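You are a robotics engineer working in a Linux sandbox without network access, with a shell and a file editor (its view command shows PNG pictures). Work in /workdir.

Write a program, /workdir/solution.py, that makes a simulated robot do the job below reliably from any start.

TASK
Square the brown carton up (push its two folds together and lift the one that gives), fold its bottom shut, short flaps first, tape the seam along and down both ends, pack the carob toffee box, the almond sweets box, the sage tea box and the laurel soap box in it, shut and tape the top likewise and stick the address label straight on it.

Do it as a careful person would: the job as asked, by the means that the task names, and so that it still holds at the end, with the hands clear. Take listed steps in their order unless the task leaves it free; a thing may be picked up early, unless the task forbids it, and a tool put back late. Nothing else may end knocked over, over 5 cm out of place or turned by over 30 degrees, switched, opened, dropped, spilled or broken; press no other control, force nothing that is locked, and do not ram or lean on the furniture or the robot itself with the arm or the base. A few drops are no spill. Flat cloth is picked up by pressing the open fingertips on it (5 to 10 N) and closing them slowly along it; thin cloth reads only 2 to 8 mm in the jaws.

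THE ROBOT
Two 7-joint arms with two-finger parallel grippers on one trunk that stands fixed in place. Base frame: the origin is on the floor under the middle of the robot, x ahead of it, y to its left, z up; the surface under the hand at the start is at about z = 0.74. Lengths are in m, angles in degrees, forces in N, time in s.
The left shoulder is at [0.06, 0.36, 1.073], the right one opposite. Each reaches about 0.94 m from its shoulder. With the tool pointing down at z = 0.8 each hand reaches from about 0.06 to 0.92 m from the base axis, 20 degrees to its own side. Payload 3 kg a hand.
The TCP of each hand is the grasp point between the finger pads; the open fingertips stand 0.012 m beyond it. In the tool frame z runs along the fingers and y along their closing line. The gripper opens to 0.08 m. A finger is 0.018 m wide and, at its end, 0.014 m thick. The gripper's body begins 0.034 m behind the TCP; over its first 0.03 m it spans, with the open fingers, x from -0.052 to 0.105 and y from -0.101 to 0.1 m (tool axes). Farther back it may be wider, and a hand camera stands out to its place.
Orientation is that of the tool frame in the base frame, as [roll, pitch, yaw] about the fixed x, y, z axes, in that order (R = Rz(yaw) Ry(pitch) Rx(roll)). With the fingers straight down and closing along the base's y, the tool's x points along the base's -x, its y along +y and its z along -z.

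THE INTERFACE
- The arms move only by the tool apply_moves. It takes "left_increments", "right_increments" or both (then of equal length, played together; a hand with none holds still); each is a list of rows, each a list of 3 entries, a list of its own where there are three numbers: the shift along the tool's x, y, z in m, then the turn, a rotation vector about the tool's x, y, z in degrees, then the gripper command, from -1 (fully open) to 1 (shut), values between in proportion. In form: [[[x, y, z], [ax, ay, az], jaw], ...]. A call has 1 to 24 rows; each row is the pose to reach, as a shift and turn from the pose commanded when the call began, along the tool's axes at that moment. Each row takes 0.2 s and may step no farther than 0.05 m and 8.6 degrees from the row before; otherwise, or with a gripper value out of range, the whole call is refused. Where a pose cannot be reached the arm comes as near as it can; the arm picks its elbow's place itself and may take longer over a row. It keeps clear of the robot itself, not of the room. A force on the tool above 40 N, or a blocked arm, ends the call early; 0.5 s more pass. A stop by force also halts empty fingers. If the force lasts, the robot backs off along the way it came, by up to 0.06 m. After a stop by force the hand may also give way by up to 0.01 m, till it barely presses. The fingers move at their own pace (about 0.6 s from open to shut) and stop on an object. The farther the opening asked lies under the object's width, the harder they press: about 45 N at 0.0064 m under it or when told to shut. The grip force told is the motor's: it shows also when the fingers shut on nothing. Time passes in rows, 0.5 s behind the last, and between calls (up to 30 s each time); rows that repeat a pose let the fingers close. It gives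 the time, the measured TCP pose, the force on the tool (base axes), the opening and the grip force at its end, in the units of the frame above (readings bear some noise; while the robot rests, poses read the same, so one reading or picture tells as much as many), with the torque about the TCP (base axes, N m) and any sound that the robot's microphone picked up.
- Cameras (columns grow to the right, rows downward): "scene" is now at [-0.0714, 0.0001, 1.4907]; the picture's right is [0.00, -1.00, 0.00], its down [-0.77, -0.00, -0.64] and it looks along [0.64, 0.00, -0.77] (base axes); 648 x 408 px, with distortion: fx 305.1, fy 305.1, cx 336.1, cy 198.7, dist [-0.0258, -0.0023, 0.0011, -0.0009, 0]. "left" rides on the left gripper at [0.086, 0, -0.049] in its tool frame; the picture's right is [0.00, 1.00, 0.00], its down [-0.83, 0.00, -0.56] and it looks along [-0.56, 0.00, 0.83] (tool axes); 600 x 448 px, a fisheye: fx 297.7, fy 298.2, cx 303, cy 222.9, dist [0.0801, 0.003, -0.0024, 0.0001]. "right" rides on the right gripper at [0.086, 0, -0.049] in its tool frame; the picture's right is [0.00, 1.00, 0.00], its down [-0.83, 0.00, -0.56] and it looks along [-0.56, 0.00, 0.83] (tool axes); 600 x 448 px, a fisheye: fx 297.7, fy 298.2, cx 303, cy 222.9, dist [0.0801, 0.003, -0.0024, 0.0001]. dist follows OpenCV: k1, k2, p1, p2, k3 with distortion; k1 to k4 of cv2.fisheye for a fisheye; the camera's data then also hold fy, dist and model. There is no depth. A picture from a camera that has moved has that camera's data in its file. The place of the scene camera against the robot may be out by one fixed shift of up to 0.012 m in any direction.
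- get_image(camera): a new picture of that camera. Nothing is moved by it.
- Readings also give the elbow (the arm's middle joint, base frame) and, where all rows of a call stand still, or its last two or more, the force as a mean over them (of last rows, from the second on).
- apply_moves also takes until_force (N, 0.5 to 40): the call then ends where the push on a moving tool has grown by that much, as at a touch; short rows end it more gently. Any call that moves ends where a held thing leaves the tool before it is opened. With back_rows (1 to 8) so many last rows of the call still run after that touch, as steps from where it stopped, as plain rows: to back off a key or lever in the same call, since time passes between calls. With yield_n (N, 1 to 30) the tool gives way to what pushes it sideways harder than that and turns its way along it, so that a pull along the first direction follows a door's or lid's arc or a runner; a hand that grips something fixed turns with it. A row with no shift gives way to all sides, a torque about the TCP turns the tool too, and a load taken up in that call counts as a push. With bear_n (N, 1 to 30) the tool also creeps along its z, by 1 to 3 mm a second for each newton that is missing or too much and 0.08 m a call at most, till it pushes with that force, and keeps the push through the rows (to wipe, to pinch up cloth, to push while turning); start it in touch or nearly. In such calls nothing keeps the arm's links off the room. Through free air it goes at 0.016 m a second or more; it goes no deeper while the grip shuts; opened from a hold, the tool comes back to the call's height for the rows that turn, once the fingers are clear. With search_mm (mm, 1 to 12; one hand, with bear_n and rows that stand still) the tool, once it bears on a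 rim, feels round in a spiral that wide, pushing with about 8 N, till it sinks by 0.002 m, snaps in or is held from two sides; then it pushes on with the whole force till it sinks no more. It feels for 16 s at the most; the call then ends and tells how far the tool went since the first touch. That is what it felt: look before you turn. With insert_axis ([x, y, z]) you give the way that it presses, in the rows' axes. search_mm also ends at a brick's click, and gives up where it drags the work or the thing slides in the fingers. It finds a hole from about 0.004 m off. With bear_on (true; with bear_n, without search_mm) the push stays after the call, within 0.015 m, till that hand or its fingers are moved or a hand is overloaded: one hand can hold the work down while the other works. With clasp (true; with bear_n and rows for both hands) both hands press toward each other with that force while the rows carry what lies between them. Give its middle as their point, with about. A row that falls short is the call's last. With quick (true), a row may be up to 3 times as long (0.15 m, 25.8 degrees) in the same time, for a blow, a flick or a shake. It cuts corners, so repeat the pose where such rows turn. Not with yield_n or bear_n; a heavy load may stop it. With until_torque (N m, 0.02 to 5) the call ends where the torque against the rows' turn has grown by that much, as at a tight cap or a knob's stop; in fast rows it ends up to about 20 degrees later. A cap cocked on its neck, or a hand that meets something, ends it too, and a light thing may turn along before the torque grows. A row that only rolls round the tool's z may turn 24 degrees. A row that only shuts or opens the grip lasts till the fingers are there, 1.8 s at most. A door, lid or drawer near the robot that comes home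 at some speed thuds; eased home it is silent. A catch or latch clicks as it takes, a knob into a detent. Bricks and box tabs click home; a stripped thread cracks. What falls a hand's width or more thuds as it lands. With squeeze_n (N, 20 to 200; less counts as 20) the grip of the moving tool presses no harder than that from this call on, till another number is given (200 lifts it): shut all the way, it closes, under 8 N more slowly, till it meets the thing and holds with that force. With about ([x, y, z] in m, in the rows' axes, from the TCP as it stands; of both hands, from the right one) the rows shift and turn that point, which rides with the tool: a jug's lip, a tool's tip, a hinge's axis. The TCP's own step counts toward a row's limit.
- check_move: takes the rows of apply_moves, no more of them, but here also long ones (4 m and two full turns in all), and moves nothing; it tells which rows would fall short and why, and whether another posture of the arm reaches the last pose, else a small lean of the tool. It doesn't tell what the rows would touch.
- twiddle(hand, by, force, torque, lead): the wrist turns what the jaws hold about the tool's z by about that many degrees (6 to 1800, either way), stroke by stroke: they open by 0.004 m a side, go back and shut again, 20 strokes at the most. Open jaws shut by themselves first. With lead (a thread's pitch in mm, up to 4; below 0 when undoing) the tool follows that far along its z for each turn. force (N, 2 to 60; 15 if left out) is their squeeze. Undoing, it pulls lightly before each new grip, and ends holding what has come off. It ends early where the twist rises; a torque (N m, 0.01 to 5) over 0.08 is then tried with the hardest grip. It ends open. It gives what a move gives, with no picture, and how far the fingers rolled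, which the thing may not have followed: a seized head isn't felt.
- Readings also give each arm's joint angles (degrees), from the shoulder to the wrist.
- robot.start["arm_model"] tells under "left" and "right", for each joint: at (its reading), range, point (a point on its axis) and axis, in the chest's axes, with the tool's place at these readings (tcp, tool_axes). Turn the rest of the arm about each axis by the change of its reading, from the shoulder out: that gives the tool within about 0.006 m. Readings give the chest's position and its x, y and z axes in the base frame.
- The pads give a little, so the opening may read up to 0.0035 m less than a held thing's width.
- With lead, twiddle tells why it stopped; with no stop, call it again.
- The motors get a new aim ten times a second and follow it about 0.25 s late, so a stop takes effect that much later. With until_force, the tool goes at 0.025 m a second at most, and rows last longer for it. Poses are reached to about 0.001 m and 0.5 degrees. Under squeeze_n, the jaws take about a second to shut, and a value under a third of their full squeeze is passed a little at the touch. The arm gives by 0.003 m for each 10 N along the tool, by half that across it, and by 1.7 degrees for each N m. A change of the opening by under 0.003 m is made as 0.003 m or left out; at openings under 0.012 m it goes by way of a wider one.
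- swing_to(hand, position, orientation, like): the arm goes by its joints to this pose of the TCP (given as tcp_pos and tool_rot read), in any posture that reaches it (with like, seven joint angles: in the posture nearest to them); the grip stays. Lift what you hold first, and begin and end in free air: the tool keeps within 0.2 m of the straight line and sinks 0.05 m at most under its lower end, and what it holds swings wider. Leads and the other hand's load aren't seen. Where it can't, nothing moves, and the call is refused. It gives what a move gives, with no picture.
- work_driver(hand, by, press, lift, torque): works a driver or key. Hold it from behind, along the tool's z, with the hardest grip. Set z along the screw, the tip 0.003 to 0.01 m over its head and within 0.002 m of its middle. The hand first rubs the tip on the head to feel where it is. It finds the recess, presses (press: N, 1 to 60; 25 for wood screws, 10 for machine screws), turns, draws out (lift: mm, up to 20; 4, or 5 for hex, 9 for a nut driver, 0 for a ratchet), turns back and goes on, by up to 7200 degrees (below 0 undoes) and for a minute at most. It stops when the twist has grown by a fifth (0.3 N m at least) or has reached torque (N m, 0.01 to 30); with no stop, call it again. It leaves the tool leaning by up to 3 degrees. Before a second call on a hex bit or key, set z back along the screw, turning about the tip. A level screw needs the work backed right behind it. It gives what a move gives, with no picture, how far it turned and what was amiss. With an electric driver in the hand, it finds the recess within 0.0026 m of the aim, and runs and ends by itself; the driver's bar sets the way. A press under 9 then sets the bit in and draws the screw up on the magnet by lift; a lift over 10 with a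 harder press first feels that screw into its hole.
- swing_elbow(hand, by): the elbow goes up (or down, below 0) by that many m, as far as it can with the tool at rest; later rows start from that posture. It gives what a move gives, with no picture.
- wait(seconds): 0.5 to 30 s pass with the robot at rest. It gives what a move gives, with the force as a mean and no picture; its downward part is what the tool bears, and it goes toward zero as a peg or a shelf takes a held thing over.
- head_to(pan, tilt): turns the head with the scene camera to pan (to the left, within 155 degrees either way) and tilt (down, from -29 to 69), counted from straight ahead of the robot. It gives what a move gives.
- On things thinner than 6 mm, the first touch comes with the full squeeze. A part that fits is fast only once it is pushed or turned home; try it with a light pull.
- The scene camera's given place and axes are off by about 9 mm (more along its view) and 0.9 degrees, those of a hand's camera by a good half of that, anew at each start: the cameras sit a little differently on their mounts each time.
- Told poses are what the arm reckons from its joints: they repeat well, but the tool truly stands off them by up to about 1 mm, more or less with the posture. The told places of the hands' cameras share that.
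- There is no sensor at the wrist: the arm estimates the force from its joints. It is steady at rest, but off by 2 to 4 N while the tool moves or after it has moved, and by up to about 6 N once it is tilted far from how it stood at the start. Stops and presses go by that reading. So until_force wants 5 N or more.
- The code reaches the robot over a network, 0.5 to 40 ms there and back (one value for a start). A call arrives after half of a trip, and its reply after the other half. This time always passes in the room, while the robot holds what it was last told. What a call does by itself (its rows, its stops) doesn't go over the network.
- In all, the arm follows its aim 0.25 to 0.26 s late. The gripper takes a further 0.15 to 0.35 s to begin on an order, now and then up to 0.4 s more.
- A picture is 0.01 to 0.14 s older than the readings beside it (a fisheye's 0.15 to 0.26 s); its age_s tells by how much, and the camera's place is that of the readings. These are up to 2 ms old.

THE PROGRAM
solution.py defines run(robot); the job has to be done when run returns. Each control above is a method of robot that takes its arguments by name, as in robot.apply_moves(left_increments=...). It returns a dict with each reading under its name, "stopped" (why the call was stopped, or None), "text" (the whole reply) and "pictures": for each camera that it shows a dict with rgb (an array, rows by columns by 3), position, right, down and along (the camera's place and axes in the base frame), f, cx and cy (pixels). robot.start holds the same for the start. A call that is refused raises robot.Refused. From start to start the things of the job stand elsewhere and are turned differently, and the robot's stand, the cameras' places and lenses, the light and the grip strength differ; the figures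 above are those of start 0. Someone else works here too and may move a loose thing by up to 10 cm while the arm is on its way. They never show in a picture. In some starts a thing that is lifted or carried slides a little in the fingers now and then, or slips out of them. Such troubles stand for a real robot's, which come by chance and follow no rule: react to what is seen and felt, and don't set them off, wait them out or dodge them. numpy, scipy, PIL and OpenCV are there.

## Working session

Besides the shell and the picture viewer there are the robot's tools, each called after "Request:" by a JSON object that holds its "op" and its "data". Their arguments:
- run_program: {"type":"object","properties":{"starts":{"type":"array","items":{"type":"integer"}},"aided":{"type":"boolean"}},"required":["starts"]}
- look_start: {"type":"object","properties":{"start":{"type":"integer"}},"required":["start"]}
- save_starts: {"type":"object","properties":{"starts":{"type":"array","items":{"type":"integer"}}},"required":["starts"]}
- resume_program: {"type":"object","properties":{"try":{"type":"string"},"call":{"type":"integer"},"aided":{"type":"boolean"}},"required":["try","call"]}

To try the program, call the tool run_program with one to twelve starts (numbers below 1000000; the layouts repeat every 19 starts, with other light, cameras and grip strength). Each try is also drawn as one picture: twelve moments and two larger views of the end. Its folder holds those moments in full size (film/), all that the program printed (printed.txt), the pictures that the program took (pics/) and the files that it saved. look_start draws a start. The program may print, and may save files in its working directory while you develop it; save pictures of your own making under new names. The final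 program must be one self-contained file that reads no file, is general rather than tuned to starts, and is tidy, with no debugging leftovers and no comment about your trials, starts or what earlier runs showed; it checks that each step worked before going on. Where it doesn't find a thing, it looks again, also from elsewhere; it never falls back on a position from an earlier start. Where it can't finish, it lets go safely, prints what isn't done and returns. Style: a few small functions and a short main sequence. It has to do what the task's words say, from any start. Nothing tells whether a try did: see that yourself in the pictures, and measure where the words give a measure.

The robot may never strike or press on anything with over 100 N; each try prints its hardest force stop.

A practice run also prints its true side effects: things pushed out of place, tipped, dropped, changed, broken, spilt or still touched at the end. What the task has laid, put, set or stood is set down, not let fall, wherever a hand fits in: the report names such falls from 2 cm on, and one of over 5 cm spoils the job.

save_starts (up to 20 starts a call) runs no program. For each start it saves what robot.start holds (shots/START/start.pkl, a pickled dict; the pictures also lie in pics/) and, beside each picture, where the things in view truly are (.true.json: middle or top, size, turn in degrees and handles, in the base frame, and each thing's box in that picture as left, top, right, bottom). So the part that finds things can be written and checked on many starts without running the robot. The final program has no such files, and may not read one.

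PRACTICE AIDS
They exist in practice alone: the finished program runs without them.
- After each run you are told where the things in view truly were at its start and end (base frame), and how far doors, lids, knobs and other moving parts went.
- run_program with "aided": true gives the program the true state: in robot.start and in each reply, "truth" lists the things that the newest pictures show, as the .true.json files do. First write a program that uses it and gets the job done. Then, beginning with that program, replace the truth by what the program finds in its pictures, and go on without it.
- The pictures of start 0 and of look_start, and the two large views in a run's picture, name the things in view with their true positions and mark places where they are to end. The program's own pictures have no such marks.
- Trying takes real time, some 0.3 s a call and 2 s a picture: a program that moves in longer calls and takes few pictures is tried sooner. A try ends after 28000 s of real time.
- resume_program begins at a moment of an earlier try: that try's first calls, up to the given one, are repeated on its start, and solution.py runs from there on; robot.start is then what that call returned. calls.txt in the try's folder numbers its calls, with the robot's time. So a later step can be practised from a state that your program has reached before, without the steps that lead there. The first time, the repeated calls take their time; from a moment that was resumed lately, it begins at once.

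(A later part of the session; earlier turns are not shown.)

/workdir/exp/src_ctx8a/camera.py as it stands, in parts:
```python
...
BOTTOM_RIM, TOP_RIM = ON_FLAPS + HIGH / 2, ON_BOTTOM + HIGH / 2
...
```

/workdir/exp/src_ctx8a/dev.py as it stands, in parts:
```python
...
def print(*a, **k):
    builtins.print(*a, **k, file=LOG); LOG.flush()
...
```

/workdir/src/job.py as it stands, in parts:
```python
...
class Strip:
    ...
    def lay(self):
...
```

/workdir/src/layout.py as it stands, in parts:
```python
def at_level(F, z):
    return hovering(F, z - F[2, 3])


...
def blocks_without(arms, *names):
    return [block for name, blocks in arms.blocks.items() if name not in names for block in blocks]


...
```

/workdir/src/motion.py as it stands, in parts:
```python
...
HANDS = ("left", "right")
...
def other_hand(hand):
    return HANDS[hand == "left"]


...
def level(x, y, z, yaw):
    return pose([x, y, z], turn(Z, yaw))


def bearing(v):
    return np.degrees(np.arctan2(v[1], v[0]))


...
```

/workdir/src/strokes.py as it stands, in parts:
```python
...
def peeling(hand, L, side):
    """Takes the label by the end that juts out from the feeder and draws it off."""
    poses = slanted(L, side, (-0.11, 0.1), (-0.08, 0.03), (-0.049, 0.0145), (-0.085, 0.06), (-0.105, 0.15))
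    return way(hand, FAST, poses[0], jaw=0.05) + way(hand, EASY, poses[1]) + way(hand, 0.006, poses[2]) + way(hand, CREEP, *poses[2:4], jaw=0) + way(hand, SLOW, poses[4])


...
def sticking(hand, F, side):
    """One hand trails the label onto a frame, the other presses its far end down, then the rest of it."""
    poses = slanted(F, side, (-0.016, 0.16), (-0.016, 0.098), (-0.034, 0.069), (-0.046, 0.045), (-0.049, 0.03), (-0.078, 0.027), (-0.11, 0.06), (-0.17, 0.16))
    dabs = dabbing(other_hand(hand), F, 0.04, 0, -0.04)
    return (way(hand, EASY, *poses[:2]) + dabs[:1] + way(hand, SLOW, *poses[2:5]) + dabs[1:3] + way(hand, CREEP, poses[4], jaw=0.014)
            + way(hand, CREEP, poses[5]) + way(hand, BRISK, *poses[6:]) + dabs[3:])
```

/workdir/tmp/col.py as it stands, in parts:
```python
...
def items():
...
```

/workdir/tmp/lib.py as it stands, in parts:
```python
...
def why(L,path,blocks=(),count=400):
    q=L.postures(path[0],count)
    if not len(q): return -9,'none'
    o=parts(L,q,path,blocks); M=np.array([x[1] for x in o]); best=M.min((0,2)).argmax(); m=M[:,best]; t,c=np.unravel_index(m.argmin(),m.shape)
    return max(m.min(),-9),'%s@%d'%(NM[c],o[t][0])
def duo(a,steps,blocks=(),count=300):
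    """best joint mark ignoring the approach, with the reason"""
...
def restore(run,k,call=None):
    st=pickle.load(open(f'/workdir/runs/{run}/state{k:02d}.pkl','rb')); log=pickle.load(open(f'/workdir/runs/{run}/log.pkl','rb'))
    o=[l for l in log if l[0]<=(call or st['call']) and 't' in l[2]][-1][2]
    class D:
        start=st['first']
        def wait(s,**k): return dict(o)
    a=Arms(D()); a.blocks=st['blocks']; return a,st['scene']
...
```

```bash
cd /workdir && cat src/dev.py src/devrun.py; cat src/reach.py; cat exp/e24.py | head -80; ls runs/072_start5 runs/072_start5/pics | tail -40
```

```text
# ---------------- dev helpers ----------------
import pickle, time
np.set_printoptions(precision=4, suppress=True, linewidth=200)
import builtins
LOG = open('log.txt', 'w')
def print(*a, **k):
    builtins.print(*a, **k, file=LOG); LOG.flush()
class Spy:
    def __init__(s, robot):
        s.r = robot; s.start = robot.start; s.Refused = robot.Refused; s.n = 0; s.truth = {}; s.log = []; s.verbose = True
        s.take(robot.start)
        s.first = robot.start if 'arm_model' in robot.start else MODEL
    def take(s, o):
        s.fresh = {t['name'].replace('brown carton ', ''): t for t in o.get('truth', [])}
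        s.truth.update(s.fresh)
    def __getattr__(s, name):
        def call(**k):
            o = getattr(s.r, name)(**k); s.n += 1; s.take(o)
            s.log.append((s.n, name, {a: b for a, b in o.items() if a not in ('pictures', 'text')}))
            if s.verbose and 't' in o:
                hs = [h for h in HANDS if h + '_increments' in k or k.get('hand') == h] or HANDS
                f = lambda v, d=3: '[' + ' '.join(f'{x:.{d}f}' for x in v) + ']'
                extra = [l for l in o['text'].split('\n') if not l.startswith(('t:', 'left_', 'right_', 'chest', 'head', 'left joints', 'right joints', 'stops so far'))]
                extra = [l[:130] for l in extra]
                print(f"#{s.n} {o['t']:.0f}s {name[:5]}", *[f"{h[0].upper()}{f(o[h+'_tcp_pos'])} F{f(o[h+'_force'],1)} w{o[h+'_gripper_width']*1000:.0f}" + (f" q{f(o[h+'_joint angles'],0)}" if s.verbose > 1 else '') for h in hs], s.angles(), *extra)
            elif s.verbose and name == 'get_image':
                print(f"#{s.n} pic {k['camera']}", s.angles())
            return o
        return call
    def angles(s):
        return ' '.join(''.join(w[0] for w in n.split()[:2]) + f"{t['now']:.1f}" for n, t in sorted(s.fresh.items()) if 'now' in t)
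    def show(s, *names):
        for n, t in s.fresh.items():
            if any(m in n for m in names): print('   ', {a: b for a, b in t.items() if a != 'box'})
    def save(s):
        pickle.dump(s.log, open('log.pkl', 'wb'))

def run(robot):
    spy = Spy(robot)
    try:
        main(spy)
    except Exception:
        import traceback; print(traceback.format_exc()); builtins.print(traceback.format_exc()[-600:])
    spy.save()
    print('END', spy.n)

CAM = np.array([[0, 1, 0], [-.8266, 0, -.5628], [-.5628, 0, .8266]]).T
def eye_pose(cam, target, right):
    cam = np.array(cam, float); al = unit(np.array(target) - cam)
    r = unit(np.array(right, float) - al * np.dot(right, al)); R = np.array([r, np.cross(al, r), al]).T @ CAM.T
    u, _, vt = np.linalg.svd(R); R = u @ vt
    return pose(cam - R @ np.array([.086, 0, -.049]), R)

MODEL={'arm_model': {'left': {'at': [6.88, 0.76, 2.13, 116.18, -0.03, 63.05, 9.04], 'range': [[-164.0, 164.0], [-99.0, 99.0], [-164.0, 164.0], [6.0, 174.0], [-164.0, 164.0], [-33.0, 179.0], [-209.0, 119.0]], 'point': [[0.06, 0.36, 0.0], [0.06, 0.36, 0.0], [0.0642, 0.3595, 0.316], [0.1456, 0.3466, 0.3149], [0.5207, 0.287, 0.2144], [0.5207, 0.287, 0.2144], [0.6076, 0.2732, 0.1075]], 'axis': [[0.0, 0.0, -1.0], [0.1198, 0.9928, 0.0], [-0.0132, 0.0016, -0.9999], [0.1567, 0.9876, -0.0005], [-0.8804, 0.1399, 0.4531], [0.157, 0.9876, 0.0], [-0.0002, 0.0001, 1.0]], 'slides': [False, False, False, False, False, False, False], 'tcp': [0.6076, 0.2732, 0.0075], 'tool_axes': [[-1.0, -0.0002, -0.0002], [-0.0002, 1.0, -0.0001], [0.0002, -0.0001, -1.0]]}, 'right': {'at': [10.23, -3.97, 4.94, 135.65, 0.46, 48.3, 14.88], 'range': [[-164.0, 164.0], [-99.0, 99.0], [-164.0, 164.0], [6.0, 174.0], [-164.0, 164.0], [-33.0, 179.0], [-209.0, 119.0]], 'point': [[0.06, -0.36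, 0.0], [0.06, -0.36, 0.0], [0.0385, -0.3639, 0.3152], [0.1179, -0.3423, 0.3209], [0.4479, -0.2542, 0.1271], [0.4479, -0.2542, 0.1271], [0.533, -0.2316, 0.0201]], 'axis': [[0.0, 0.0, 1.0], [-0.1775, 0.9841, 0.0], [-0.0682, -0.0123, 0.9976], [-0.2614, 0.9652, -0.006], [0.7218, 0.1913, -0.6652], [-0.2563, 0.9666, 0.0], [0.0001, 0.0, -1.0]], 'slides': [False, False, False, False, False, False, False], 'tcp': [0.533, -0.2316, -0.0799], 'tool_axes': [[-1.0, 0.0005, -0.0001], [0.0005, 1.0, 0.0], [0.0001, 0.0, -1.0]]}}, 'chest position': [-0.0001, 0.0001, 1.073], 'chest axes': [[1.0, 0.0004, 0.0], [-0.0004, 1.0, 0.0], [0.0, 0.0, 1.0]]}

# ---------------- dev run ----------------
import base64, traceback
def _mm(v): return '[' + ' '.join('%.0f' % (1000 * x) for x in v) + ']'
def _f(T): return '(%.3f,%.3f,%.0f)' % (*T[:2, 3], bearing(T[:, 0]))
def _wrap(cls, name, after):
    old = getattr(cls, name) if isinstance(cls, type) else cls[name]
    def new(*a, **k):
        t0 = time.process_time(); out = old(*a, **k); after(out, time.process_time() - t0, *a, **k); return out
    setattr(cls, name, new) if isinstance(cls, type) else cls.__setitem__(name, new)
SPY = None; LAST = {}
def _note(out, dt, s, name, T):
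    t = SPY.fresh.get({'label': 'address label', 'tape gun': 'red tape gun'}.get(name, name)); e = ''
    if t and name != 'leaflet': e = 'err%s %.1f' % (_mm(T[:2, 3] - t['centre'][:2]), (bearing(T[:, 0]) - t['yaw'] - 90 * (name == 'label') + 90) % 180 - 90)
    print('  note', name[:6], _f(T), e)
def _true_carton(s):
    t = SPY.truth.get('brown carton')
    if not t: return ''
    c = np.array(t['centre']); loc = (c - s.carton[:3, 3]) @ s.carton[:3, :3]
    if s.shape is not lying: loc[1] -= np.sign(loc[1]) * .077
    return 'err%s yaw%.1f tilt%s' % (_mm(loc[:2]), (t['yaw'] - bearing(s.carton[:, 0]) + 90) % 180 - 90, t['tilt']) + ' ' + ' '.join(''.join(w[0] for w in n.split()[:2]) + '%.0f' % v['now'] for n, v in sorted(SPY.truth.items()) if 'now' in v and (abs(v['now']) > 2.5) and n not in ('back wall', 'right wall'))
def _look(out, dt, s, *o): print('  look', [n for n, v in SHAPES.items() if v is s.shape][0], _f(s.carton), np.round(s.angles).astype(int), 'sh%.2f' % LAST['share'], _true_carton(s), '%.0fs' % dt)
def _fit(out, dt, *a): LAST['share'] = out[1]; LAST.setdefault('all', []).append(round(float(out[1]), 2))
def _ready(out, dt, s, *c, **k): print('  ready', out, '/', len(c), LAST.get('plans', [])[-len(c):][out], '%.0fs' % dt); LAST['plans'] = []
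def _plan(out, dt, s, *a, **k): LAST.setdefault('plans', []).append('%.2f %s' % (out[0], ''.join(h[0] + str(min(int(kind), 2)) for h, kind, q in out[1])))
def _enter(out, dt, s, hand, T, kind, q):
    if kind > 1 or not out:
        last = [o for n, name, o in SPY.log if name == 'swing_to']
        print('  enter', hand, out, 'dq', (last[-1][hand + '_joint angles'] - q).round().astype(int) if out else '', q.round().astype(int))
_wrap(Arms, 'poised', lambda out, *a: out or print('  NOT POISED', LAST.get('plans', [])[-1:]))
_wrap(Scene, 'note', _note); _wrap(Scene, 'look', _look); _wrap(globals(), 'fit_carton', _fit); _wrap(Arms, 'ready', _ready); _wrap(Arms, 'plan', _plan); _wrap(Arms, 'enter', _enter)
_wrap(Arms, 'withdraw', lambda *a: print('  WITHDRAW', LAST.get('plans', [])[-8:], LAST.get('all', [])[-3:]))
_wrap(globals(), 'choose_bench', lambda out, dt, *a: print('  bench', _f(out[0]), 'lean %.0f of %.0f' % (out[1], a[-1]), '%.0fs' % dt))
for _n in ('choose_opening',): _wrap(globals(), _n, lambda out, dt, *a, n=_n: print(' ', n, _f(out), '%.0fs' % dt))
_wrap(globals(), 'choose_route', lambda out, dt, *a: print('  route', *map(_f, out), '%.0fs' % dt))
_wrap(globals(), 'camera_mounts', lambda out, dt, *a: print('  mounts', *[_mm(T[:3, 3]) + str(Rotation.from_matrix(T[:3, :3]).as_rotvec(degrees=True).round(1)) for T in out.values()]))
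def _grip(out, dt, view, T):
    t = SPY.fresh.get('red tape gun'); f = lambda c, h: '%s ry%.0f' % (_mm(c), np.degrees(np.arctan2((c - h)[2], (h - c)[0])))
    print('  grip', None if out is None else f(*placed(np.linalg.inv(out), [[0, 0, 0], [-.093, -.017, 0]])), 'true', t and f(*placed(np.linalg.inv(T), [t['centre'], t['handles'][0]])))
_wrap(globals(), 'find_grip', _grip)
_wrap(Strip, 'push', lambda out, dt, s, n: print('  push %.1f' % out, _mm(placed(np.linalg.inv(s.C), s.roller())), 'C', _mm(s.C[:3, 3])))
_wrap(globals(), 'let_go', lambda *a: print('  LET GO done'))
_init = Failed.__init__
def _failed(s, *a):
    _init(s, *a); print('  FAILED', str(a[0])[:150], *['%s:%d' % (f.name, f.lineno) for f in traceback.extract_stack()[:-1] if f.name not in ('new', 'check') and f.filename.endswith('solution.py')][-5:], LAST.get('plans', [])[-4:], LAST.get('all', [])[-4:]); TROUBLES.append(str(a[0])[:60])
Failed.__init__ = _failed; TROUBLES = []
SHAPES = {'lying': lying, 'bottom': BOTTOM_UP, 'top': TOP_UP, 'end': on_end}
def _state(scene, k):
    a = scene.arms
    d = {n: v for n, v in scene.__dict__.items() if n not in ('arms', 'shape', 'states')}
    return dict(k=k, scene=d, shape=[n for n, v in SHAPES.items() if v is scene.shape], blocks=a.blocks, opening=a.opening, aimed=a.aimed, first={n: SPY.first[n] for n in ('arm_model', 'chest position', 'chest axes')})
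def run(robot):
    global SPY
    SPY = spy = Spy(robot); first = 0; state = pickle.loads(base64.b64decode(RESUME)) if RESUME else None
    if state: spy.first = state['first']
    spy.start = spy.first; arms = Arms(spy); scene = Scene(arms); result = 'DONE'
    if state:
        scene.__dict__.update(state['scene']); scene.shape = SHAPES[state['shape'][0]]; arms.blocks, arms.opening, first = state['blocks'], state['opening'], state['k']; scene.states = [(scene.shape, scene.angles)]; scene.hold(scene.held, scene.holder, scene.grip)
    try:
        for k, step in list(enumerate(STEPS))[first:STOP]:
            print('STEP', k, step.__name__, 'call', spy.n, 't', arms.reading['t']); pickle.dump(dict(_state(scene, k), call=spy.n), open('state%02d.pkl' % k, 'wb'))
            result = 'in ' + step.__name__; insist(step, scene); result = 'DONE'
        if STOP: pickle.dump(dict(_state(scene, STOP), call=spy.n), open('state%02d.pkl' % STOP, 'wb'))
        arms.withdraw()
    except Exception as e:
        print(*['%s:%d' % (f.name, f.lineno) for f in traceback.extract_tb(e.__traceback__) if f.name != 'new']); print(LAST.get('plans', [])[-8:], LAST.get('all', [])[-5:]); result += ' ' + repr(e)
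        for c in CAMERAS: spy.get_image(camera=c)
    spy.save(); print('END', spy.n, result); builtins.print(result[:100], TROUBLES)


def clearance(balls, blocks):
    """Least distance of balls (x, y, z, radius along the last axis) from blocks (pose, half sizes)."""
    least = np.full(balls.shape[:-2], 1.0)
    for place, half in blocks:
        over = np.abs((balls[..., :3] - place[:3, 3]) @ place[:3, :3]) - half
        distance = np.linalg.norm(np.maximum(over, 0), axis=-1) + np.minimum(over.max(-1), 0)
        least = np.minimum(least, (distance - balls[..., 3]).min(-1))
    return least


def apart(one, other):
    """Least distance between two sets of balls."""
    distance = np.linalg.norm(one[..., :, None, :3] - other[..., None, :, :3], axis=-1)
    return (distance - one[..., :, None, 3] - other[..., None, :, 3]).min((-1, -2))


HAND_BALLS = np.array([[0, y, -0.058, 0.03] for y in (-0.072, -0.025, 0.025, 0.072)]
                      + [[0, -0.072, -0.085, 0.03], [0, 0.072, -0.085, 0.03], [0, -0.07, -0.13, 0.028],
                         [-0.032, 0, -0.061, 0.025], [0.094, 0, -0.064, 0.023], [0, -0.03, -0.008, 0.02], [0, 0.03, -0.008, 0.02]])
WRIST_BALLS = np.array([[0, 0, -0.24, 0.052], [0, 0, -0.185, 0.05], [0, 0, -0.13, 0.047]])
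ROOM = [(pose([0.6, 0, TABLE - 0.1]), np.array([0.4, 1.0, 0.1])), (pose([-0.15, 0, 1.0]), np.array([0.1, 0.15, 0.6]))]


def carried(balls, p, R):
    """Balls given in the tool's frame, for many tool poses."""
    centres = p[:, None] + balls[:, :3] @ R.transpose(0, 2, 1)
    return np.concatenate([centres, np.broadcast_to(balls[:, 3:], (len(p), len(balls), 1))], -1)


class Linkage:
    """Kinematics of one arm, for many postures at once."""

    def __init__(self, start, hand):
        model = start["arm_model"][hand]
        chest = pose(start["chest position"], np.array(start["chest axes"]).T)
        self.zero = np.array(model["at"], float)
        self.limits = np.array(model["range"], float).T
        self.axes = np.array([unit(chest[:3, :3] @ a) for a in model["axis"]])
        self.points = np.array(model["point"]) @ chest[:3, :3].T + chest[:3, 3]
        self.tool = chest @ pose(model["tcp"], Rotation.from_matrix(np.array(model["tool_axes"]).T).as_matrix())
        self.cross = np.array([np.cross(np.eye(3), a) for a in self.axes])
        self.side = SIDE[hand]
        self.load = HAND_BALLS

    def forward(self, q):
        """Tool position, tool rotation, and each joint's axis and point."""
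        angle = np.radians(q - self.zero)[..., None, None]
        spins = np.eye(3) + np.sin(angle) * self.cross + (1 - np.cos(angle)) * (self.cross @ self.cross)
        R, t, axes, points = np.tile(np.eye(3), (len(q), 1, 1)), np.zeros((len(q), 3)), [], []
        for i in range(7):
            axes.append(R @ self.axes[i])
            points.append(R @ self.points[i] + t)
            R = R @ spins[:, i]
            t = points[-1] - R @ self.points[i]
        return R @ self.tool[:3, 3] + t, R @ self.tool[:3, :3], np.stack(axes, 1), np.stack(points, 1)

    def toward(self, q, T, rounds):
        """Least joint motion toward a tool pose, as the arm makes it; also what is left of the way."""
        for _ in range(rounds):
            p, R, axes, points = self.forward(q)
            miss = np.hstack([T[:3, 3] - p, Rotation.from_matrix(T[:3, :3] @ R.transpose(0, 2, 1)).as_rotvec()])
            J = np.concatenate([np.cross(axes, p[:, None] - points), axes], 2)
            step = J @ np.linalg.solve(J.transpose(0, 2, 1) @ J + 1e-4 * np.eye(6), miss[..., None])
            step = np.degrees(step[..., 0])
            q = np.clip(q + step * np.minimum(1, 15 / (np.abs(step).max(1, keepdims=True) + 1e-9)), *self.limits)
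        return q, np.linalg.norm(miss * [1, 1, 1, 0.2, 0.2, 0.2], axis=1)

    def balls(self, q):
        """Balls that wrap the arm (the first 13), the hand and its load."""
        p, R, axes, points = self.forward(q.reshape(-1, 7))
        shoulder, elbow, wrist = points[:, 1], points[:, 3], points[:, 4]
        bulge = 0.065 * self.side * axes[:, 5]
        parts = [(shoulder + s * axes[:, 1], 0.07) for s in (-0.07, 0.07)] + [(shoulder + s * (elbow - shoulder), 0.08) for s in (0.33, 0.67, 1)]
        parts += [(elbow + s * (wrist - elbow), 0.065) for s in (0.25, 0.5, 1)]
        parts += [(elbow + s * (wrist - elbow) + bulge, 0.05) for s in (0.75, 1)]
        arm = np.stack([np.column_stack([c, np.full(len(p), r)]) for c, r in parts], 1)
        return np.concatenate([arm, carried(np.vstack([WRIST_BALLS, self.load]), p, R)], 1).reshape(*q.shape[:-1], -1, 4)

    def clear(self, q, blocks):
        """Mark for the room left around postures: above 0 is safe, 1 is ample."""
        balls = self.balls(q)
        arm, hand = balls[..., :13, :], balls[..., 13:, :]
        return np.min([clearance(arm, ROOM + blocks) / 0.04, clearance(hand, blocks) / 0.02, apart(arm[..., :5, :], hand) / 0.03], 0)

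    def follow(self, q, path, blocks):
        """Postures at a path's poses from each first posture, and a mark for each."""
        track, mark = [q], np.ones(len(q))
        for A, B in zip(path, path[1:]):
            distance, angle = gap(A, B)
            count = int(np.ceil(max(distance / 0.03, angle / 6) - 1e-3))
            for i in range(count):
                before, T = q, blend(A, B, (i + 1) / count)
                q, miss = self.toward(q, T, 3)
                late = (miss > 0.0005) & (mark > 0)
                if late.any():
                    q[late], miss[late] = self.toward(q[late], T, 4)
                room = np.minimum(q - self.limits[0], self.limits[1] - q).min(1)
                mark = np.min([mark, (room - 1) / 15, 1 - miss / 0.002, self.clear(q, blocks), 2 - np.abs(q - before).max(1) / 18], 0)
            track.append(q)
        return np.stack(track, 1), mark

    def postures(self, T, count=150):
        """Postures of all kinds that put the tool at a pose."""
        low, high = [-100, -50, -100, 60, -160, 0, -205], [100, 70, 100, 165, 160, 130, 115]
        q, miss = self.toward(np.random.default_rng(0).uniform(low, high, (count, 7)), T, 30)
        q = q[(miss <= max(0.001, miss.min())) & ((np.abs(q[:, 2]) < 120) | (miss == miss.min()))]
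        return q[np.unique(np.round(q / [20, 999, 20, 999, 60, 999, 90]), axis=0, return_index=True)[1]]

    def raised(self, T):
        """The pose above another from which a swing cannot bring the hand or its load down on anything."""
        wide = (np.linalg.norm(self.load[:, :2], axis=1) + self.load[:, 3]).max()
        out = (T[:3, 3] - 0.2 * T[:3, 2] - self.points[1]) * (X + Y)
        return shifted(T, max(0.0, 1.02 + wide - T[2, 3]) * Z + max(0.0, 0.33 - np.linalg.norm(out)) * unit(out))

    def options(self, now, path, blocks, passed, anew):
        """Ways to the start of a path (straight, overhead, then swings) and tracks along it, with marks and costs."""
        p, R = self.forward(now[None])[:2]
        here, first = pose(p[0], R[0]), path[0]
        up, over = self.raised(here), self.raised(first)
        ways, marks = self.follow(now[None], [here] + leg(here, first, 14), blocks)
        costs = np.zeros(1)
        if anew:
            rise, risen = self.follow(now[None], [here] + leg(here, up, 3), blocks)
            high, mark = self.follow(rise[:, -1], [up] + leg(up, over, 8) + leg(over, first, 3), blocks)
            q = self.postures(first)
            down, lowered = self.follow(q, [first] + leg(first, over, 3), blocks)
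            across = rise[0, -1] + np.linspace(0, 1, 9)[1:-1, None] * (down[:, -1:] - rise[0, -1])
            swung = np.concatenate([np.repeat(rise, len(q), 0), across, down[:, ::-1]], 1)
            ways, marks = np.vstack([ways, np.hstack([rise, high[:, 1:]]), swung]), np.r_[marks, np.minimum(np.r_[mark, lowered], risen)]
            costs = np.r_[0, 0.03, 0.12 + 0.0003 * np.abs(q - now).sum(1)]
        tracks, followed = self.follow(ways[:, -1], path, blocks)
        marks = np.min([marks, followed, self.clear(ways[:, 1:], blocks + passed).min(1)], 0)
        elbows = self.forward(tracks.reshape(-1, 7))[3][:, 3, 2].reshape(len(tracks), -1)
        return ways, tracks, marks, costs + 0.001 * np.abs(tracks[:, 0, 2]) + 3 * np.maximum(0, 1.22 - elbows.min(1))
def slanted(F,point,side,pitch=45):
    k=np.radians(pitch)
    return F@pose(point,aim(X*np.cos(k)-Z*np.sin(k),side*Y))
def course(C,d,n,side):
    F=C@pose([0,n,.002],turn(Z,90-90*d))
    lay=[slanted(F,[s,0,h],side) for s,h in ((-.013,.16),(-.013,.095),(-.031,.066),(-.043,.043),(-.05,.024))]
    off=[slanted(F,[s,0,h],side) for s,h in ((-.075,.026),(-.11,.06),(-.13,.16))]
    H=lambda s,n,h:leaning(F,[s,n,h],X,20,(.009,0))
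    press=[H(.1,0,.14),H(.04,0,.03),H(.04,0,-.002)]
    return F,lay,off,press,H
def main(r):
    a=Arms(r); r.verbose=1
    C=pose([.471,-.0975,.833],turn(Z,230)); start4(a,C,0)
    a.opening.update(left=0,right=.03)
    side=int(np.sign(a.at('left')[1,0])); opts=[]
    for d in (1,-1):
        for n in (.036,-.036):
            F,lay,off,press,H=course(C,d,n,side)
            st=alone('left',lay)+alone('right',press)+alone('left',off)
            opts.append((a.plan(st,['carton'])[0],d,n,st)); print(d,n,a.why)
    m,d,n,st=max(opts,key=lambda o:o[0]); F,lay,off,press,H=course(C,d,n,side)
    def where():
        t=r.fresh.get('address label')
        if t: print('   label',(np.linalg.inv(F)@np.r_[t['centre'],1])[:3],t['yaw'],t['tilt'],t['foot_top_z'])
    a.ready(st,['carton']); where()
    a.go(left=lay[1]); where(); a.go(left=lay[2:],step=.008); where(); a.picture('right')
    a.go(right=press[1]); a.go(right=press[2],step=.004); where()
    a.jaws(left=.014); where(); a.picture('left'); a.go(left=off[0],step=.004); where(); a.picture('left'); a.go(left=off[1:]); where(); a.picture('left')
    a.go(right=[H(.04,0,.0)]+[H(-.05,0,0)],step=.01); a.go(right=H(0,0,.12)); where(); a.picture('right')
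564_right.json
564_right.png
565_scene.json
565_scene.png
581_left.json
581_left.png
582_right.json
582_right.png
583_scene.json
583_scene.png
591_left.json
591_left.png
592_right.json
592_right.png
593_scene.json
593_scene.png
597_right.json
597_right.png
609_right.json
609_right.png
610_left.json
610_left.png
611_right.json
611_right.png
612_scene.json
612_scene.png
663_left.json
663_left.png
664_right.json
664_right.png
665_scene.json
665_scene.png
674_right.json
674_right.png
691_left.json
691_left.png
692_right.json
692_right.png
693_scene.json
693_scene.png
```

```bash
cd /workdir && cat src/sight.py; sed -n 1,145p src/camera.py | grep -n "def \|^class " ; ls runs/072_start5 runs/072_start5/film
```

```text
BOXES = {"carob toffee box": (0.08, 0.05, 0.032), "almond sweets box": (0.08, 0.052, 0.036),
         "sage tea box": (0.07, 0.048, 0.04), "laurel soap box": (0.075, 0.05, 0.03)}
LABEL_HEIGHT, GUN_HEIGHT = 0.815, 0.769
GRID = np.stack(np.meshgrid(np.arange(0.1, 1.2, 0.005), np.arange(-1.0, 0.8, 0.005), [TABLE], indexing="ij"), -1)[:, :, 0]


def white_patches(view, z, length, width, slack):
    """Poses of the white patches of about a size, the best match first."""
    white = (view.light > 0.2) & (view.mask("table") == 0)
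    found = [(max(abs(a / length - 1), abs(b / width - 1)), T) for T, a, b in view.blobs(white.astype(np.uint8), z)]
    return [T for off, T in sorted(found, key=lambda patch: patch[0]) if off < slack]


def find_box(view, name, slack=0.16, floor=TABLE):
    """The middle of a box's top, known by the white oval on it and the colour around that."""
    length, width, height = BOXES[name]
    ring = [[r * length * np.cos(a), r * width * np.sin(a), 0] for r in (0.48, 0.55, 0.62, 0.7) for a in np.arange(0, 6.28, 0.2)]
    for T in white_patches(view, floor + height, 0.89 * length, 0.76 * width, slack):
        votes = {other: view.sample(view.mask(other), placed(T, ring)).sum() for other in BOXES}
        if max(votes, key=votes.get) == name and votes[name] > 6:
            return T


def find_label(view, slack=0.12):
    """The middle of the label on its feeder, x toward the feeder's back."""
    for T in white_patches(view, LABEL_HEIGHT, 0.132, 0.088, slack):
        behind, before = (np.median(view.sample(view.light, placed(T, [[s * 0.068, y, 0] for y in (-0.02, 0, 0.02)]))) for s in (1, -1))
        if min(behind, before) < -0.3:
            return T if T[0, 0] > 0 else T @ level(0, 0, 0, 180)


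def find_gun(view):
    """The tape gun lying on its side, known by its round red hub and its red handle."""
    red = view.mask("red")
    for hub, a, b in view.blobs(red, GUN_HEIGHT + 0.026):
        if 0.058 < b <= a < 0.082:
            points = view.at_height(view.rays(np.argwhere(cv2.erode(red, np.ones((2, 2))))[:, ::-1] - 0.5), GUN_HEIGHT + 0.005) - hub[:3, 3]
            points = points[np.abs(np.hypot(*points.T[:2]) - 0.13) < 0.06, :2]
            if len(points) > 30:
                middle = np.median(points, 0)
                yaw = bearing(-middle) - np.degrees(np.arcsin(0.026 / np.linalg.norm(middle)))
                return level(*hub[:2, 3], GUN_HEIGHT, yaw) @ pose([-0.037, -0.009, 0])


def find_grip(view, tool):
    """The hand's pose on the tape gun, which may have slid; the wider its red handle looks, the nearer it is to the hand's camera."""
    r, g, b = view.rgb.transpose(2, 0, 1)
    parts = cv2.connectedComponents(((r > 1.45 * np.maximum(g, b)) & (g < 1.3 * b + 4)).astype(np.uint8))[1]
    handle = parts == max(1, parts[200, 303])
    rows = [row for row in range(60, 260, 8) if handle[row].sum() > 30 and parts[200, 303]]
    if len(rows) > 12:
        eye = GRIP @ np.linalg.inv(tool) @ view.pose
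        one, other = (view.rays([[np.flatnonzero(handle[row])[end], row] for row in rows]) @ eye[:3, :3].T for end in (0, -1))
        points = eye[:3, 3] + (one + other) * 0.011 / np.abs(other - one)[:, 1:2] - GRIP[:3, 3]
        slope, height = np.polyfit(points[:, 0], points[:, 2], 1)
        return turned(hovering(GRIP, 0.008 - height), GRIP[:3, 3], Y, np.degrees(np.arctan(slope)))


def patches(mask, grain):
    """Outlines in the base frame of the patches of a mask over the grid, without specks up to a size in cells."""
    mask = cv2.morphologyEx(cv2.morphologyEx(mask, cv2.MORPH_CLOSE, np.ones((3, 3))), cv2.MORPH_OPEN, np.ones((grain, grain)))
    rims = cv2.findContours(mask, cv2.RETR_EXTERNAL, cv2.CHAIN_APPROX_SIMPLE)[0]
    return [GRID[rim[:, 0, 1], rim[:, 0, 0], :2].astype(np.float32) for rim in rims]


def find_table(view):
    """The outline of the table's top."""
    green = [rim for rim in patches(view.sample(view.mask("table"), GRID), 15) if cv2.contourArea(rim) > 0.02]
    return cv2.convexHull(np.vstack(green)) if green else None


def inside(table, point):
    return cv2.pointPolygonTest(table, (float(point[0]), float(point[1])), True)


def find_leaflet(view, table):
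    """The middle of the leaflet's foot: the near edge of the large pale patch that stands on the table."""
    pale = view.sample(view.mask("grey") & (view.light > -0.1), GRID)
    pale[pale > 0] = [inside(table, point) > 0.04 for point in GRID[pale > 0]]
    hulls = [cv2.convexHull(rim) for rim in patches(pale, 1)]
    hull = max(hulls, key=cv2.contourArea, default=np.zeros((1, 1, 2), np.float32))
    corners = cv2.approxPolyDP(hull, 0.012, True)[:, 0]
    ends = max(zip(corners, np.roll(corners, 1, 0)), key=lambda ends: ends[1][1] - ends[0][1])
    if ends[1][1] - ends[0][1] > 0.2:
        return level(*np.mean(ends, 0), TABLE, bearing(ends[1] - ends[0]) - 90)


def fit_carton(views, shape, guess, spread):
    """Values of a shape that match the carton's outline in the views, and the share of the outline that they explain."""
    def misses(values, edges):
        solids = shape(*values)
        return [silhouette_misses(solids, view.pose, rays) for view, rays in zip(views, edges)]

    around = [view.card[np.hypot(*(view.at_height(view.card, TABLE + 0.05)[:, :2] - guess[:2]).T) < 0.33] for view in views]
    gates = [30 / np.linalg.norm(view.pose[:3, 3] - [*guess[:2], TABLE]) for view in views]
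    near = [rays[miss < gate] for rays, miss, gate in zip(around, misses(guess, around), gates)]
    values = fit(lambda values: np.concatenate(misses(values, near)), np.array(guess, float), np.array(spread, float))
    left = np.concatenate(misses(values, around))
    return values, np.sum(np.abs(left) < 2) / max(len(left), 100)


def find_flat(views):
    """The middle of the flat carton's lowest wall, x toward the fold that gives; the slots between the flaps tell which that is."""
    card = np.max([view.sample(view.mask("card"), GRID + 0.01 * Z) for view in views], 0)
    for rim in sorted((r for r in patches(card, 13) if 0.04 < cv2.contourArea(r) < 0.12), key=lambda r: abs(cv2.contourArea(r) - 0.083)):
        middle, sides, yaw = cv2.minAreaRect(rim)
        slots = [[[0.05 + x, y, 0.012] for x in np.arange(-0.008, 0.009, 0.002)] for y in (-0.1, -0.08, -0.06, 0.06, 0.08, 0.1)]
        options = []
        for yaw in yaw + 90 * (sides[0] < sides[1]) + np.array([0, 180]):
            values, share = fit_carton(views, lambda *v: lying(*v, 2), [*placed(level(*middle, 0, yaw), -0.075 * X)[:2], yaw], [0.05, 0.05, 10])
            F = level(*values[:2], TABLE, values[2])
            options.append((sum(np.ptp(view.sample(view.light, placed(F, slots)), axis=1).sum() for view in views), share, F))
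        _, share, F = max(options, key=lambda option: option[0])
        if share > 0.5:
            return F


FINDERS = {"label": find_label, "tape gun": find_gun, **{name: partial(find_box, name=name) for name in BOXES}}


def camera_mounts(views, places):
    """How the cameras really sit on their mounts, from the white patches that they see from many sides."""
    names = ["label", *BOXES]
    seen = [(view, k, FINDERS[name](view, slack=0.09)) for view in views for k, name in enumerate(names)]
    seen = [(view, k, unit(placed(np.linalg.inv(view.pose), T[:3, 3]))) for view, k, T in seen if T is not None]

    def mounts(values):
        return dict(zip(CAMERAS, map(nudge, values[:18].reshape(3, 6))))

    def misses(values):
        mount, points = mounts(values), np.column_stack([values[18:].reshape(-1, 2), [places[name][2, 3] for name in names]])
        return 1500 * np.concatenate([unit(placed(np.linalg.inv(view.told @ mount[view.camera]), points[k])) - ray for view, k, ray in seen])

    if min(sum(view.camera == camera for view, _, _ in seen) for camera in CAMERAS) < 3:
        raise Failed("the cameras see too little to be set against each other")
    spread = np.r_[np.repeat([0.004, 0.008, 0.004, 0.008, 0.01, 0.012], 3), [0.05] * 10]
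    return mounts(fit(misses, np.r_[np.zeros(18), np.ravel([places[name][:2, 3] for name in names])], spread, (30, 3, 1)))
9:def nudge(values):
13:class View:
16:    def __init__(self, shot, camera, mount=np.eye(4)):
34:    def mask(self, *names):
37:    def pixels(self, points):
43:    def rays(self, pixels):
49:    def at_height(self, rays, z):
54:    def sample(self, image, points):
59:    def outline(self, mask):
76:    def blobs(self, mask, z):
90:def silhouette_misses(solids, eye, rays):
101:def fit(misses, guess, spread, scales=(12, 3, 1)):
118:def panels(T, square, upper=(0, 0, 0, 0), lower=0):
133:def lying(x, y, yaw, square):
139:def standing(z, lower, x, y, yaw, square, *upper):
144:def on_end(x, y, yaw):
runs/072_start5:
calls.txt
film
film.png
log.pkl
log.txt
pics
printed.txt
solution.py
state09.pkl
state10.pkl
state11.pkl
state12.pkl
state13.pkl
state14.pkl
state15.pkl
state16.pkl

runs/072_start5/film:
00_591s.png
01_630s.png
02_661s.png
03_673s.png
04_738s.png
05_805s.png
06_828s.png
07_847s.png
08_913s.png
09_996s.png
10_1083s.png
11_1123s.png
```

View /workdir/runs/072_start5/pics/693_scene.png

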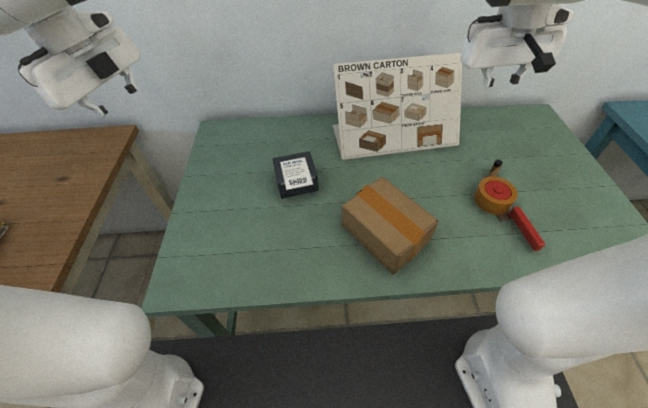

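```bash
cd /workdir && cat > tmp/lb1.py <<'E'
exec(open('/workdir/tmp/lib.py').read())
a,sc=restore('072_start5',16)
W=sc['carton']; C=at_level(W,TOP_RIM); print(W[:2,3],bearing(W[:,0]), sc['places']['label'][:3,3],bearing(sc['places']['label'][:,0]))
bl=blocks_without(a,'carton')
for hand in HANDS:
  for side in (1,-1):
    print(hand,side,'peel',why(a.links[hand],[s[hand] for s in peeling(hand,sc['places']['label'],side)],blocks_without(a,'label')))
    for yaw in (0,180):
      for n in (.036,-.036):
        F=C@level(0,n,.002,yaw); st=sticking(hand,F,side); o=other_hand(hand)
        print('  ',yaw,n,'hold',why(a.links[hand],[s[hand] for s in st if hand in s],bl),'dab',why(a.links[o],[s[o] for s in st if o in s],bl),duo(a,st,bl))
E
OMP_NUM_THREADS=1 python3 tmp/lb1.py; python3 - <<'E'
import pickle
L=pickle.load(open('/workdir/tmp/lay.pkl','rb')); print(type(L), list(L.items())[0] if isinstance(L,dict) else L[0])
E
cat tmp/lay.py
```

```text
[ 0.4106 -0.1752] -145.00049408576504 [0.5915 0.0687 0.815 ] 11.543341732677387
left 1 peel (np.float64(0.9984214683209589), 'miss@4')
   0 0.036 hold (np.float64(0.9951657796573501), 'miss@8') dab (np.float64(-0.03076974582475979), 'j4@10') (np.float64(-0.03076974582475979), 'r:j4@20')
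   0 -0.036 hold (np.float64(0.9977904687877402), 'miss@8') dab (-9, 'miss@10') (-9, 'r:miss@20')
   180 0.036 hold (np.float64(0.9920634580067251), 'miss@8') dab (np.float64(0.9988146320748826), 'miss@1') (np.float64(-1.5492153674074955), 'b@12:7-2')
   180 -0.036 hold (np.float64(0.997308733666659), 'miss@8') dab (np.float64(0.9988397725072553), 'miss@1') (np.float64(-1.5285642356106357), 'b@11:10-0')
left -1 peel (np.float64(0.9983475458477797), 'miss@4')
   0 0.036 hold (np.float64(0.9953166687172172), 'miss@8') dab (np.float64(-0.03076974582475979), 'j4@10') (np.float64(-0.03076974582475979), 'r:j4@20')
   0 -0.036 hold (np.float64(0.9978650283625748), 'miss@8') dab (-9, 'miss@10') (-9, 'r:miss@20')
   180 0.036 hold (np.float64(0.9920641466340571), 'miss@8') dab (np.float64(0.9988146320748826), 'miss@1') (np.float64(-1.5468405548585682), 'b@12:7-2')
   180 -0.036 hold (np.float64(0.9972964337042493), 'miss@8') dab (np.float64(0.9988397725072553), 'miss@1') (np.float64(-1.5285642358299956), 'b@11:10-0')
right 1 peel (np.float64(0.9980561944381837), 'miss@5')
   0 0.036 hold (np.float64(0.9880540481305194), 'miss@8') dab (np.float64(0.9480799528771798), 'room@10') (np.float64(-1.423211538983637), 'b@20:10-3')
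   0 -0.036 hold (np.float64(0.9894251177454813), 'miss@8') dab (np.float64(0.6826579931667135), 'room@10') (np.float64(-0.5058276946101259), 'b@20:11-3')
   180 0.036 hold (np.float64(-0.16557219808942178), 'self@8') dab (np.float64(0.9981840678747455), 'miss@10') (np.float64(-0.16557219808942178), 'r:self@12')
   180 -0.036 hold (-9, 'miss@8') dab (np.float64(0.99877735807364), 'miss@10') (-9, 'r:miss@12')
right -1 peel (np.float64(0.9980448452745304), 'miss@5')
   0 0.036 hold (np.float64(0.9879989981001923), 'miss@8') dab (np.float64(0.9480799528771798), 'room@10') (np.float64(-1.416029559607631), 'b@20:10-3')
   0 -0.036 hold (np.float64(0.9894051172346957), 'miss@8') dab (np.float64(0.6826579931667135), 'room@10') (np.float64(-1.4966888123652307), 'b@20:9-3')
   180 0.036 hold (np.float64(-0.06666666666666667), 'j5@8') dab (np.float64(0.9981840678747455), 'miss@10') (np.float64(-0.06666666666666667), 'r:j5@12')
   180 -0.036 hold (-9, 'miss@8') dab (np.float64(0.99877735807364), 'miss@10') (-9, 'r:miss@12')
<class 'dict'> (0, {'table': array([[[ 1.08 ,  0.39 ]],

       [[ 0.98 ,  0.395]],

       [[ 0.74 ,  0.4  ]],

       [[ 0.33 ,  0.4  ]],

       [[ 0.32 ,  0.395]],

       [[ 0.315,  0.39 ]],

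       [[ 0.3  ,  0.32 ]],

       [[ 0.3  ,  0.25 ]],

       [[ 0.305, -0.64 ]],

       [[ 0.31 , -0.765]],

       [[ 0.315, -0.785]],

       [[ 0.32 , -0.805]],

       [[ 0.325, -0.82 ]],

       [[ 0.34 , -0.865]],

       [[ 0.35 , -0.875]],

       [[ 0.53 , -1.   ]],

       [[ 1.07 , -1.   ]],

       [[ 1.08 ,  0.245]]], dtype=float32), 'things': {'leaflet': array([[ 0.99646247,  0.08403894,  0.        ,  0.8175    ],
       [-0.08403894,  0.99646247,  0.        , -0.26249999],
       [ 0.        ,  0.        ,  1.        ,  0.74      ],
       [ 0.        ,  0.        ,  0.        ,  1.        ]]), 'sage tea box': array([[-0.05233596, -0.99862953,  0.        ,  0.393     ],
       [ 0.99862953, -0.05233596,  0.        ,  0.041     ],
       [ 0.        ,  0.        ,  1.        ,  0.78      ],
       [ 0.        ,  0.        ,  0.        ,  1.        ]]), 'almond sweets box': array([[-0.39073113, -0.92050485,  0.        ,  0.396     ],
       [ 0.92050485, -0.39073113,  0.        ,  0.173     ],
       [ 0.        ,  0.        ,  1.        ,  0.776     ],
       [ 0.        ,  0.        ,  0.        ,  1.        ]]), 'carob toffee box': array([[ 0.0348995 ,  0.99939083,  0.        ,  0.452     ],
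       [-0.99939083,  0.0348995 ,  0.        , -0.058     ],
       [ 0.        ,  0.        ,  1.        ,  0.772     ],
       [ 0.        ,  0.        ,  0.        ,  1.        ]]), 'laurel soap box': array([[-0.190809  , -0.98162718,  0.        ,  0.5       ],
       [ 0.98162718, -0.190809  ,  0.        ,  0.209     ],
       [ 0.        ,  0.        ,  1.        ,  0.77      ],
       [ 0.        ,  0.        ,  0.        ,  1.        ]]), 'label': array([[ 0.89879405,  0.43837115,  0.        ,  0.648     ],
       [-0.43837115,  0.89879405,  0.        ,  0.        ],
       [ 0.        ,  0.        ,  1.        ,  0.815     ],
       [ 0.        ,  0.        ,  0.        ,  1.        ]]), 'tape gun': array([[ 0.98585037,  0.16762773,  0.        ,  0.53607901],
       [-0.16762773,  0.98585037,  0.        , -0.64982233],
       [ 0.        ,  0.        ,  1.        ,  0.769     ],
       [ 0.        ,  0.        ,  0.        ,  1.        ]])}, 'flat': array([[-0.39073113,  0.92050485,  0.        ,  0.557     ],
       [-0.92050485, -0.39073113,  0.        , -0.233     ],
       [ 0.        ,  0.        ,  1.        ,  0.74      ],
       [ 0.        ,  0.        ,  0.        ,  1.        ]])})
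exec(open('tmp/lib.py').read())
import time
L=pickle.load(open('tmp/lay.pkl','rb'))
def home():
    a=dry()
    for h in HANDS:
        q,m=a.links[h].toward(a.joints(h)[None],pose([.48,-SIDE[h]*.46,1.16],aim(-Z,-X)),20); a.reading[h+'_joint angles']=list(q[0]); p,R=a.links[h].forward(q)[:2]; a.aimed[h]=pose(p[0],R[0])
    return a
def f(T): return '(%.2f,%.2f,%d)'%(*T[:2,3],round(bearing(T[:,0])))
_fw=first_workable
def first_workable(options,worth,works,what):
    n=[0]
    def w(o): n[0]+=1; return works(o)
    try: return _fw(options,worth,w,what)
    finally: print('[%d]'%n[0],end='')
if __name__=='__main__':
  lean=float(sys.argv[1]); cz,oz=closing_zone(),opening_zone()
  for n in map(int,sys.argv[2:]):
    l=L[n]; a=home(); th=l['things']; a.blocks={k:blocks_of(k,T) for k,T in th.items()}; t0=time.time(); print(n,end=' ')
    try:
        W,ln=choose_bench(a,l['table'],th,lean); print('W',f(W),'lean',ln,int(1000*room_for(cz,W,fixtures(a))),int(1000*room_for(taping_zone(ln),W,fixtures(a))),end=' ')
        O=choose_opening(a,l['table'],l['flat'],W); print('O',f(O),int(1000*room_for(oz,O,fixtures(a))),'from',f(l['flat']),end=' ')
        pickle.dump((W,O),open(f'tmp/WO{n}.pkl','wb'))
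    except Failed as e: print(e,end=' ')
    print('%.0fs'%(time.time()-t0),flush=True)
```

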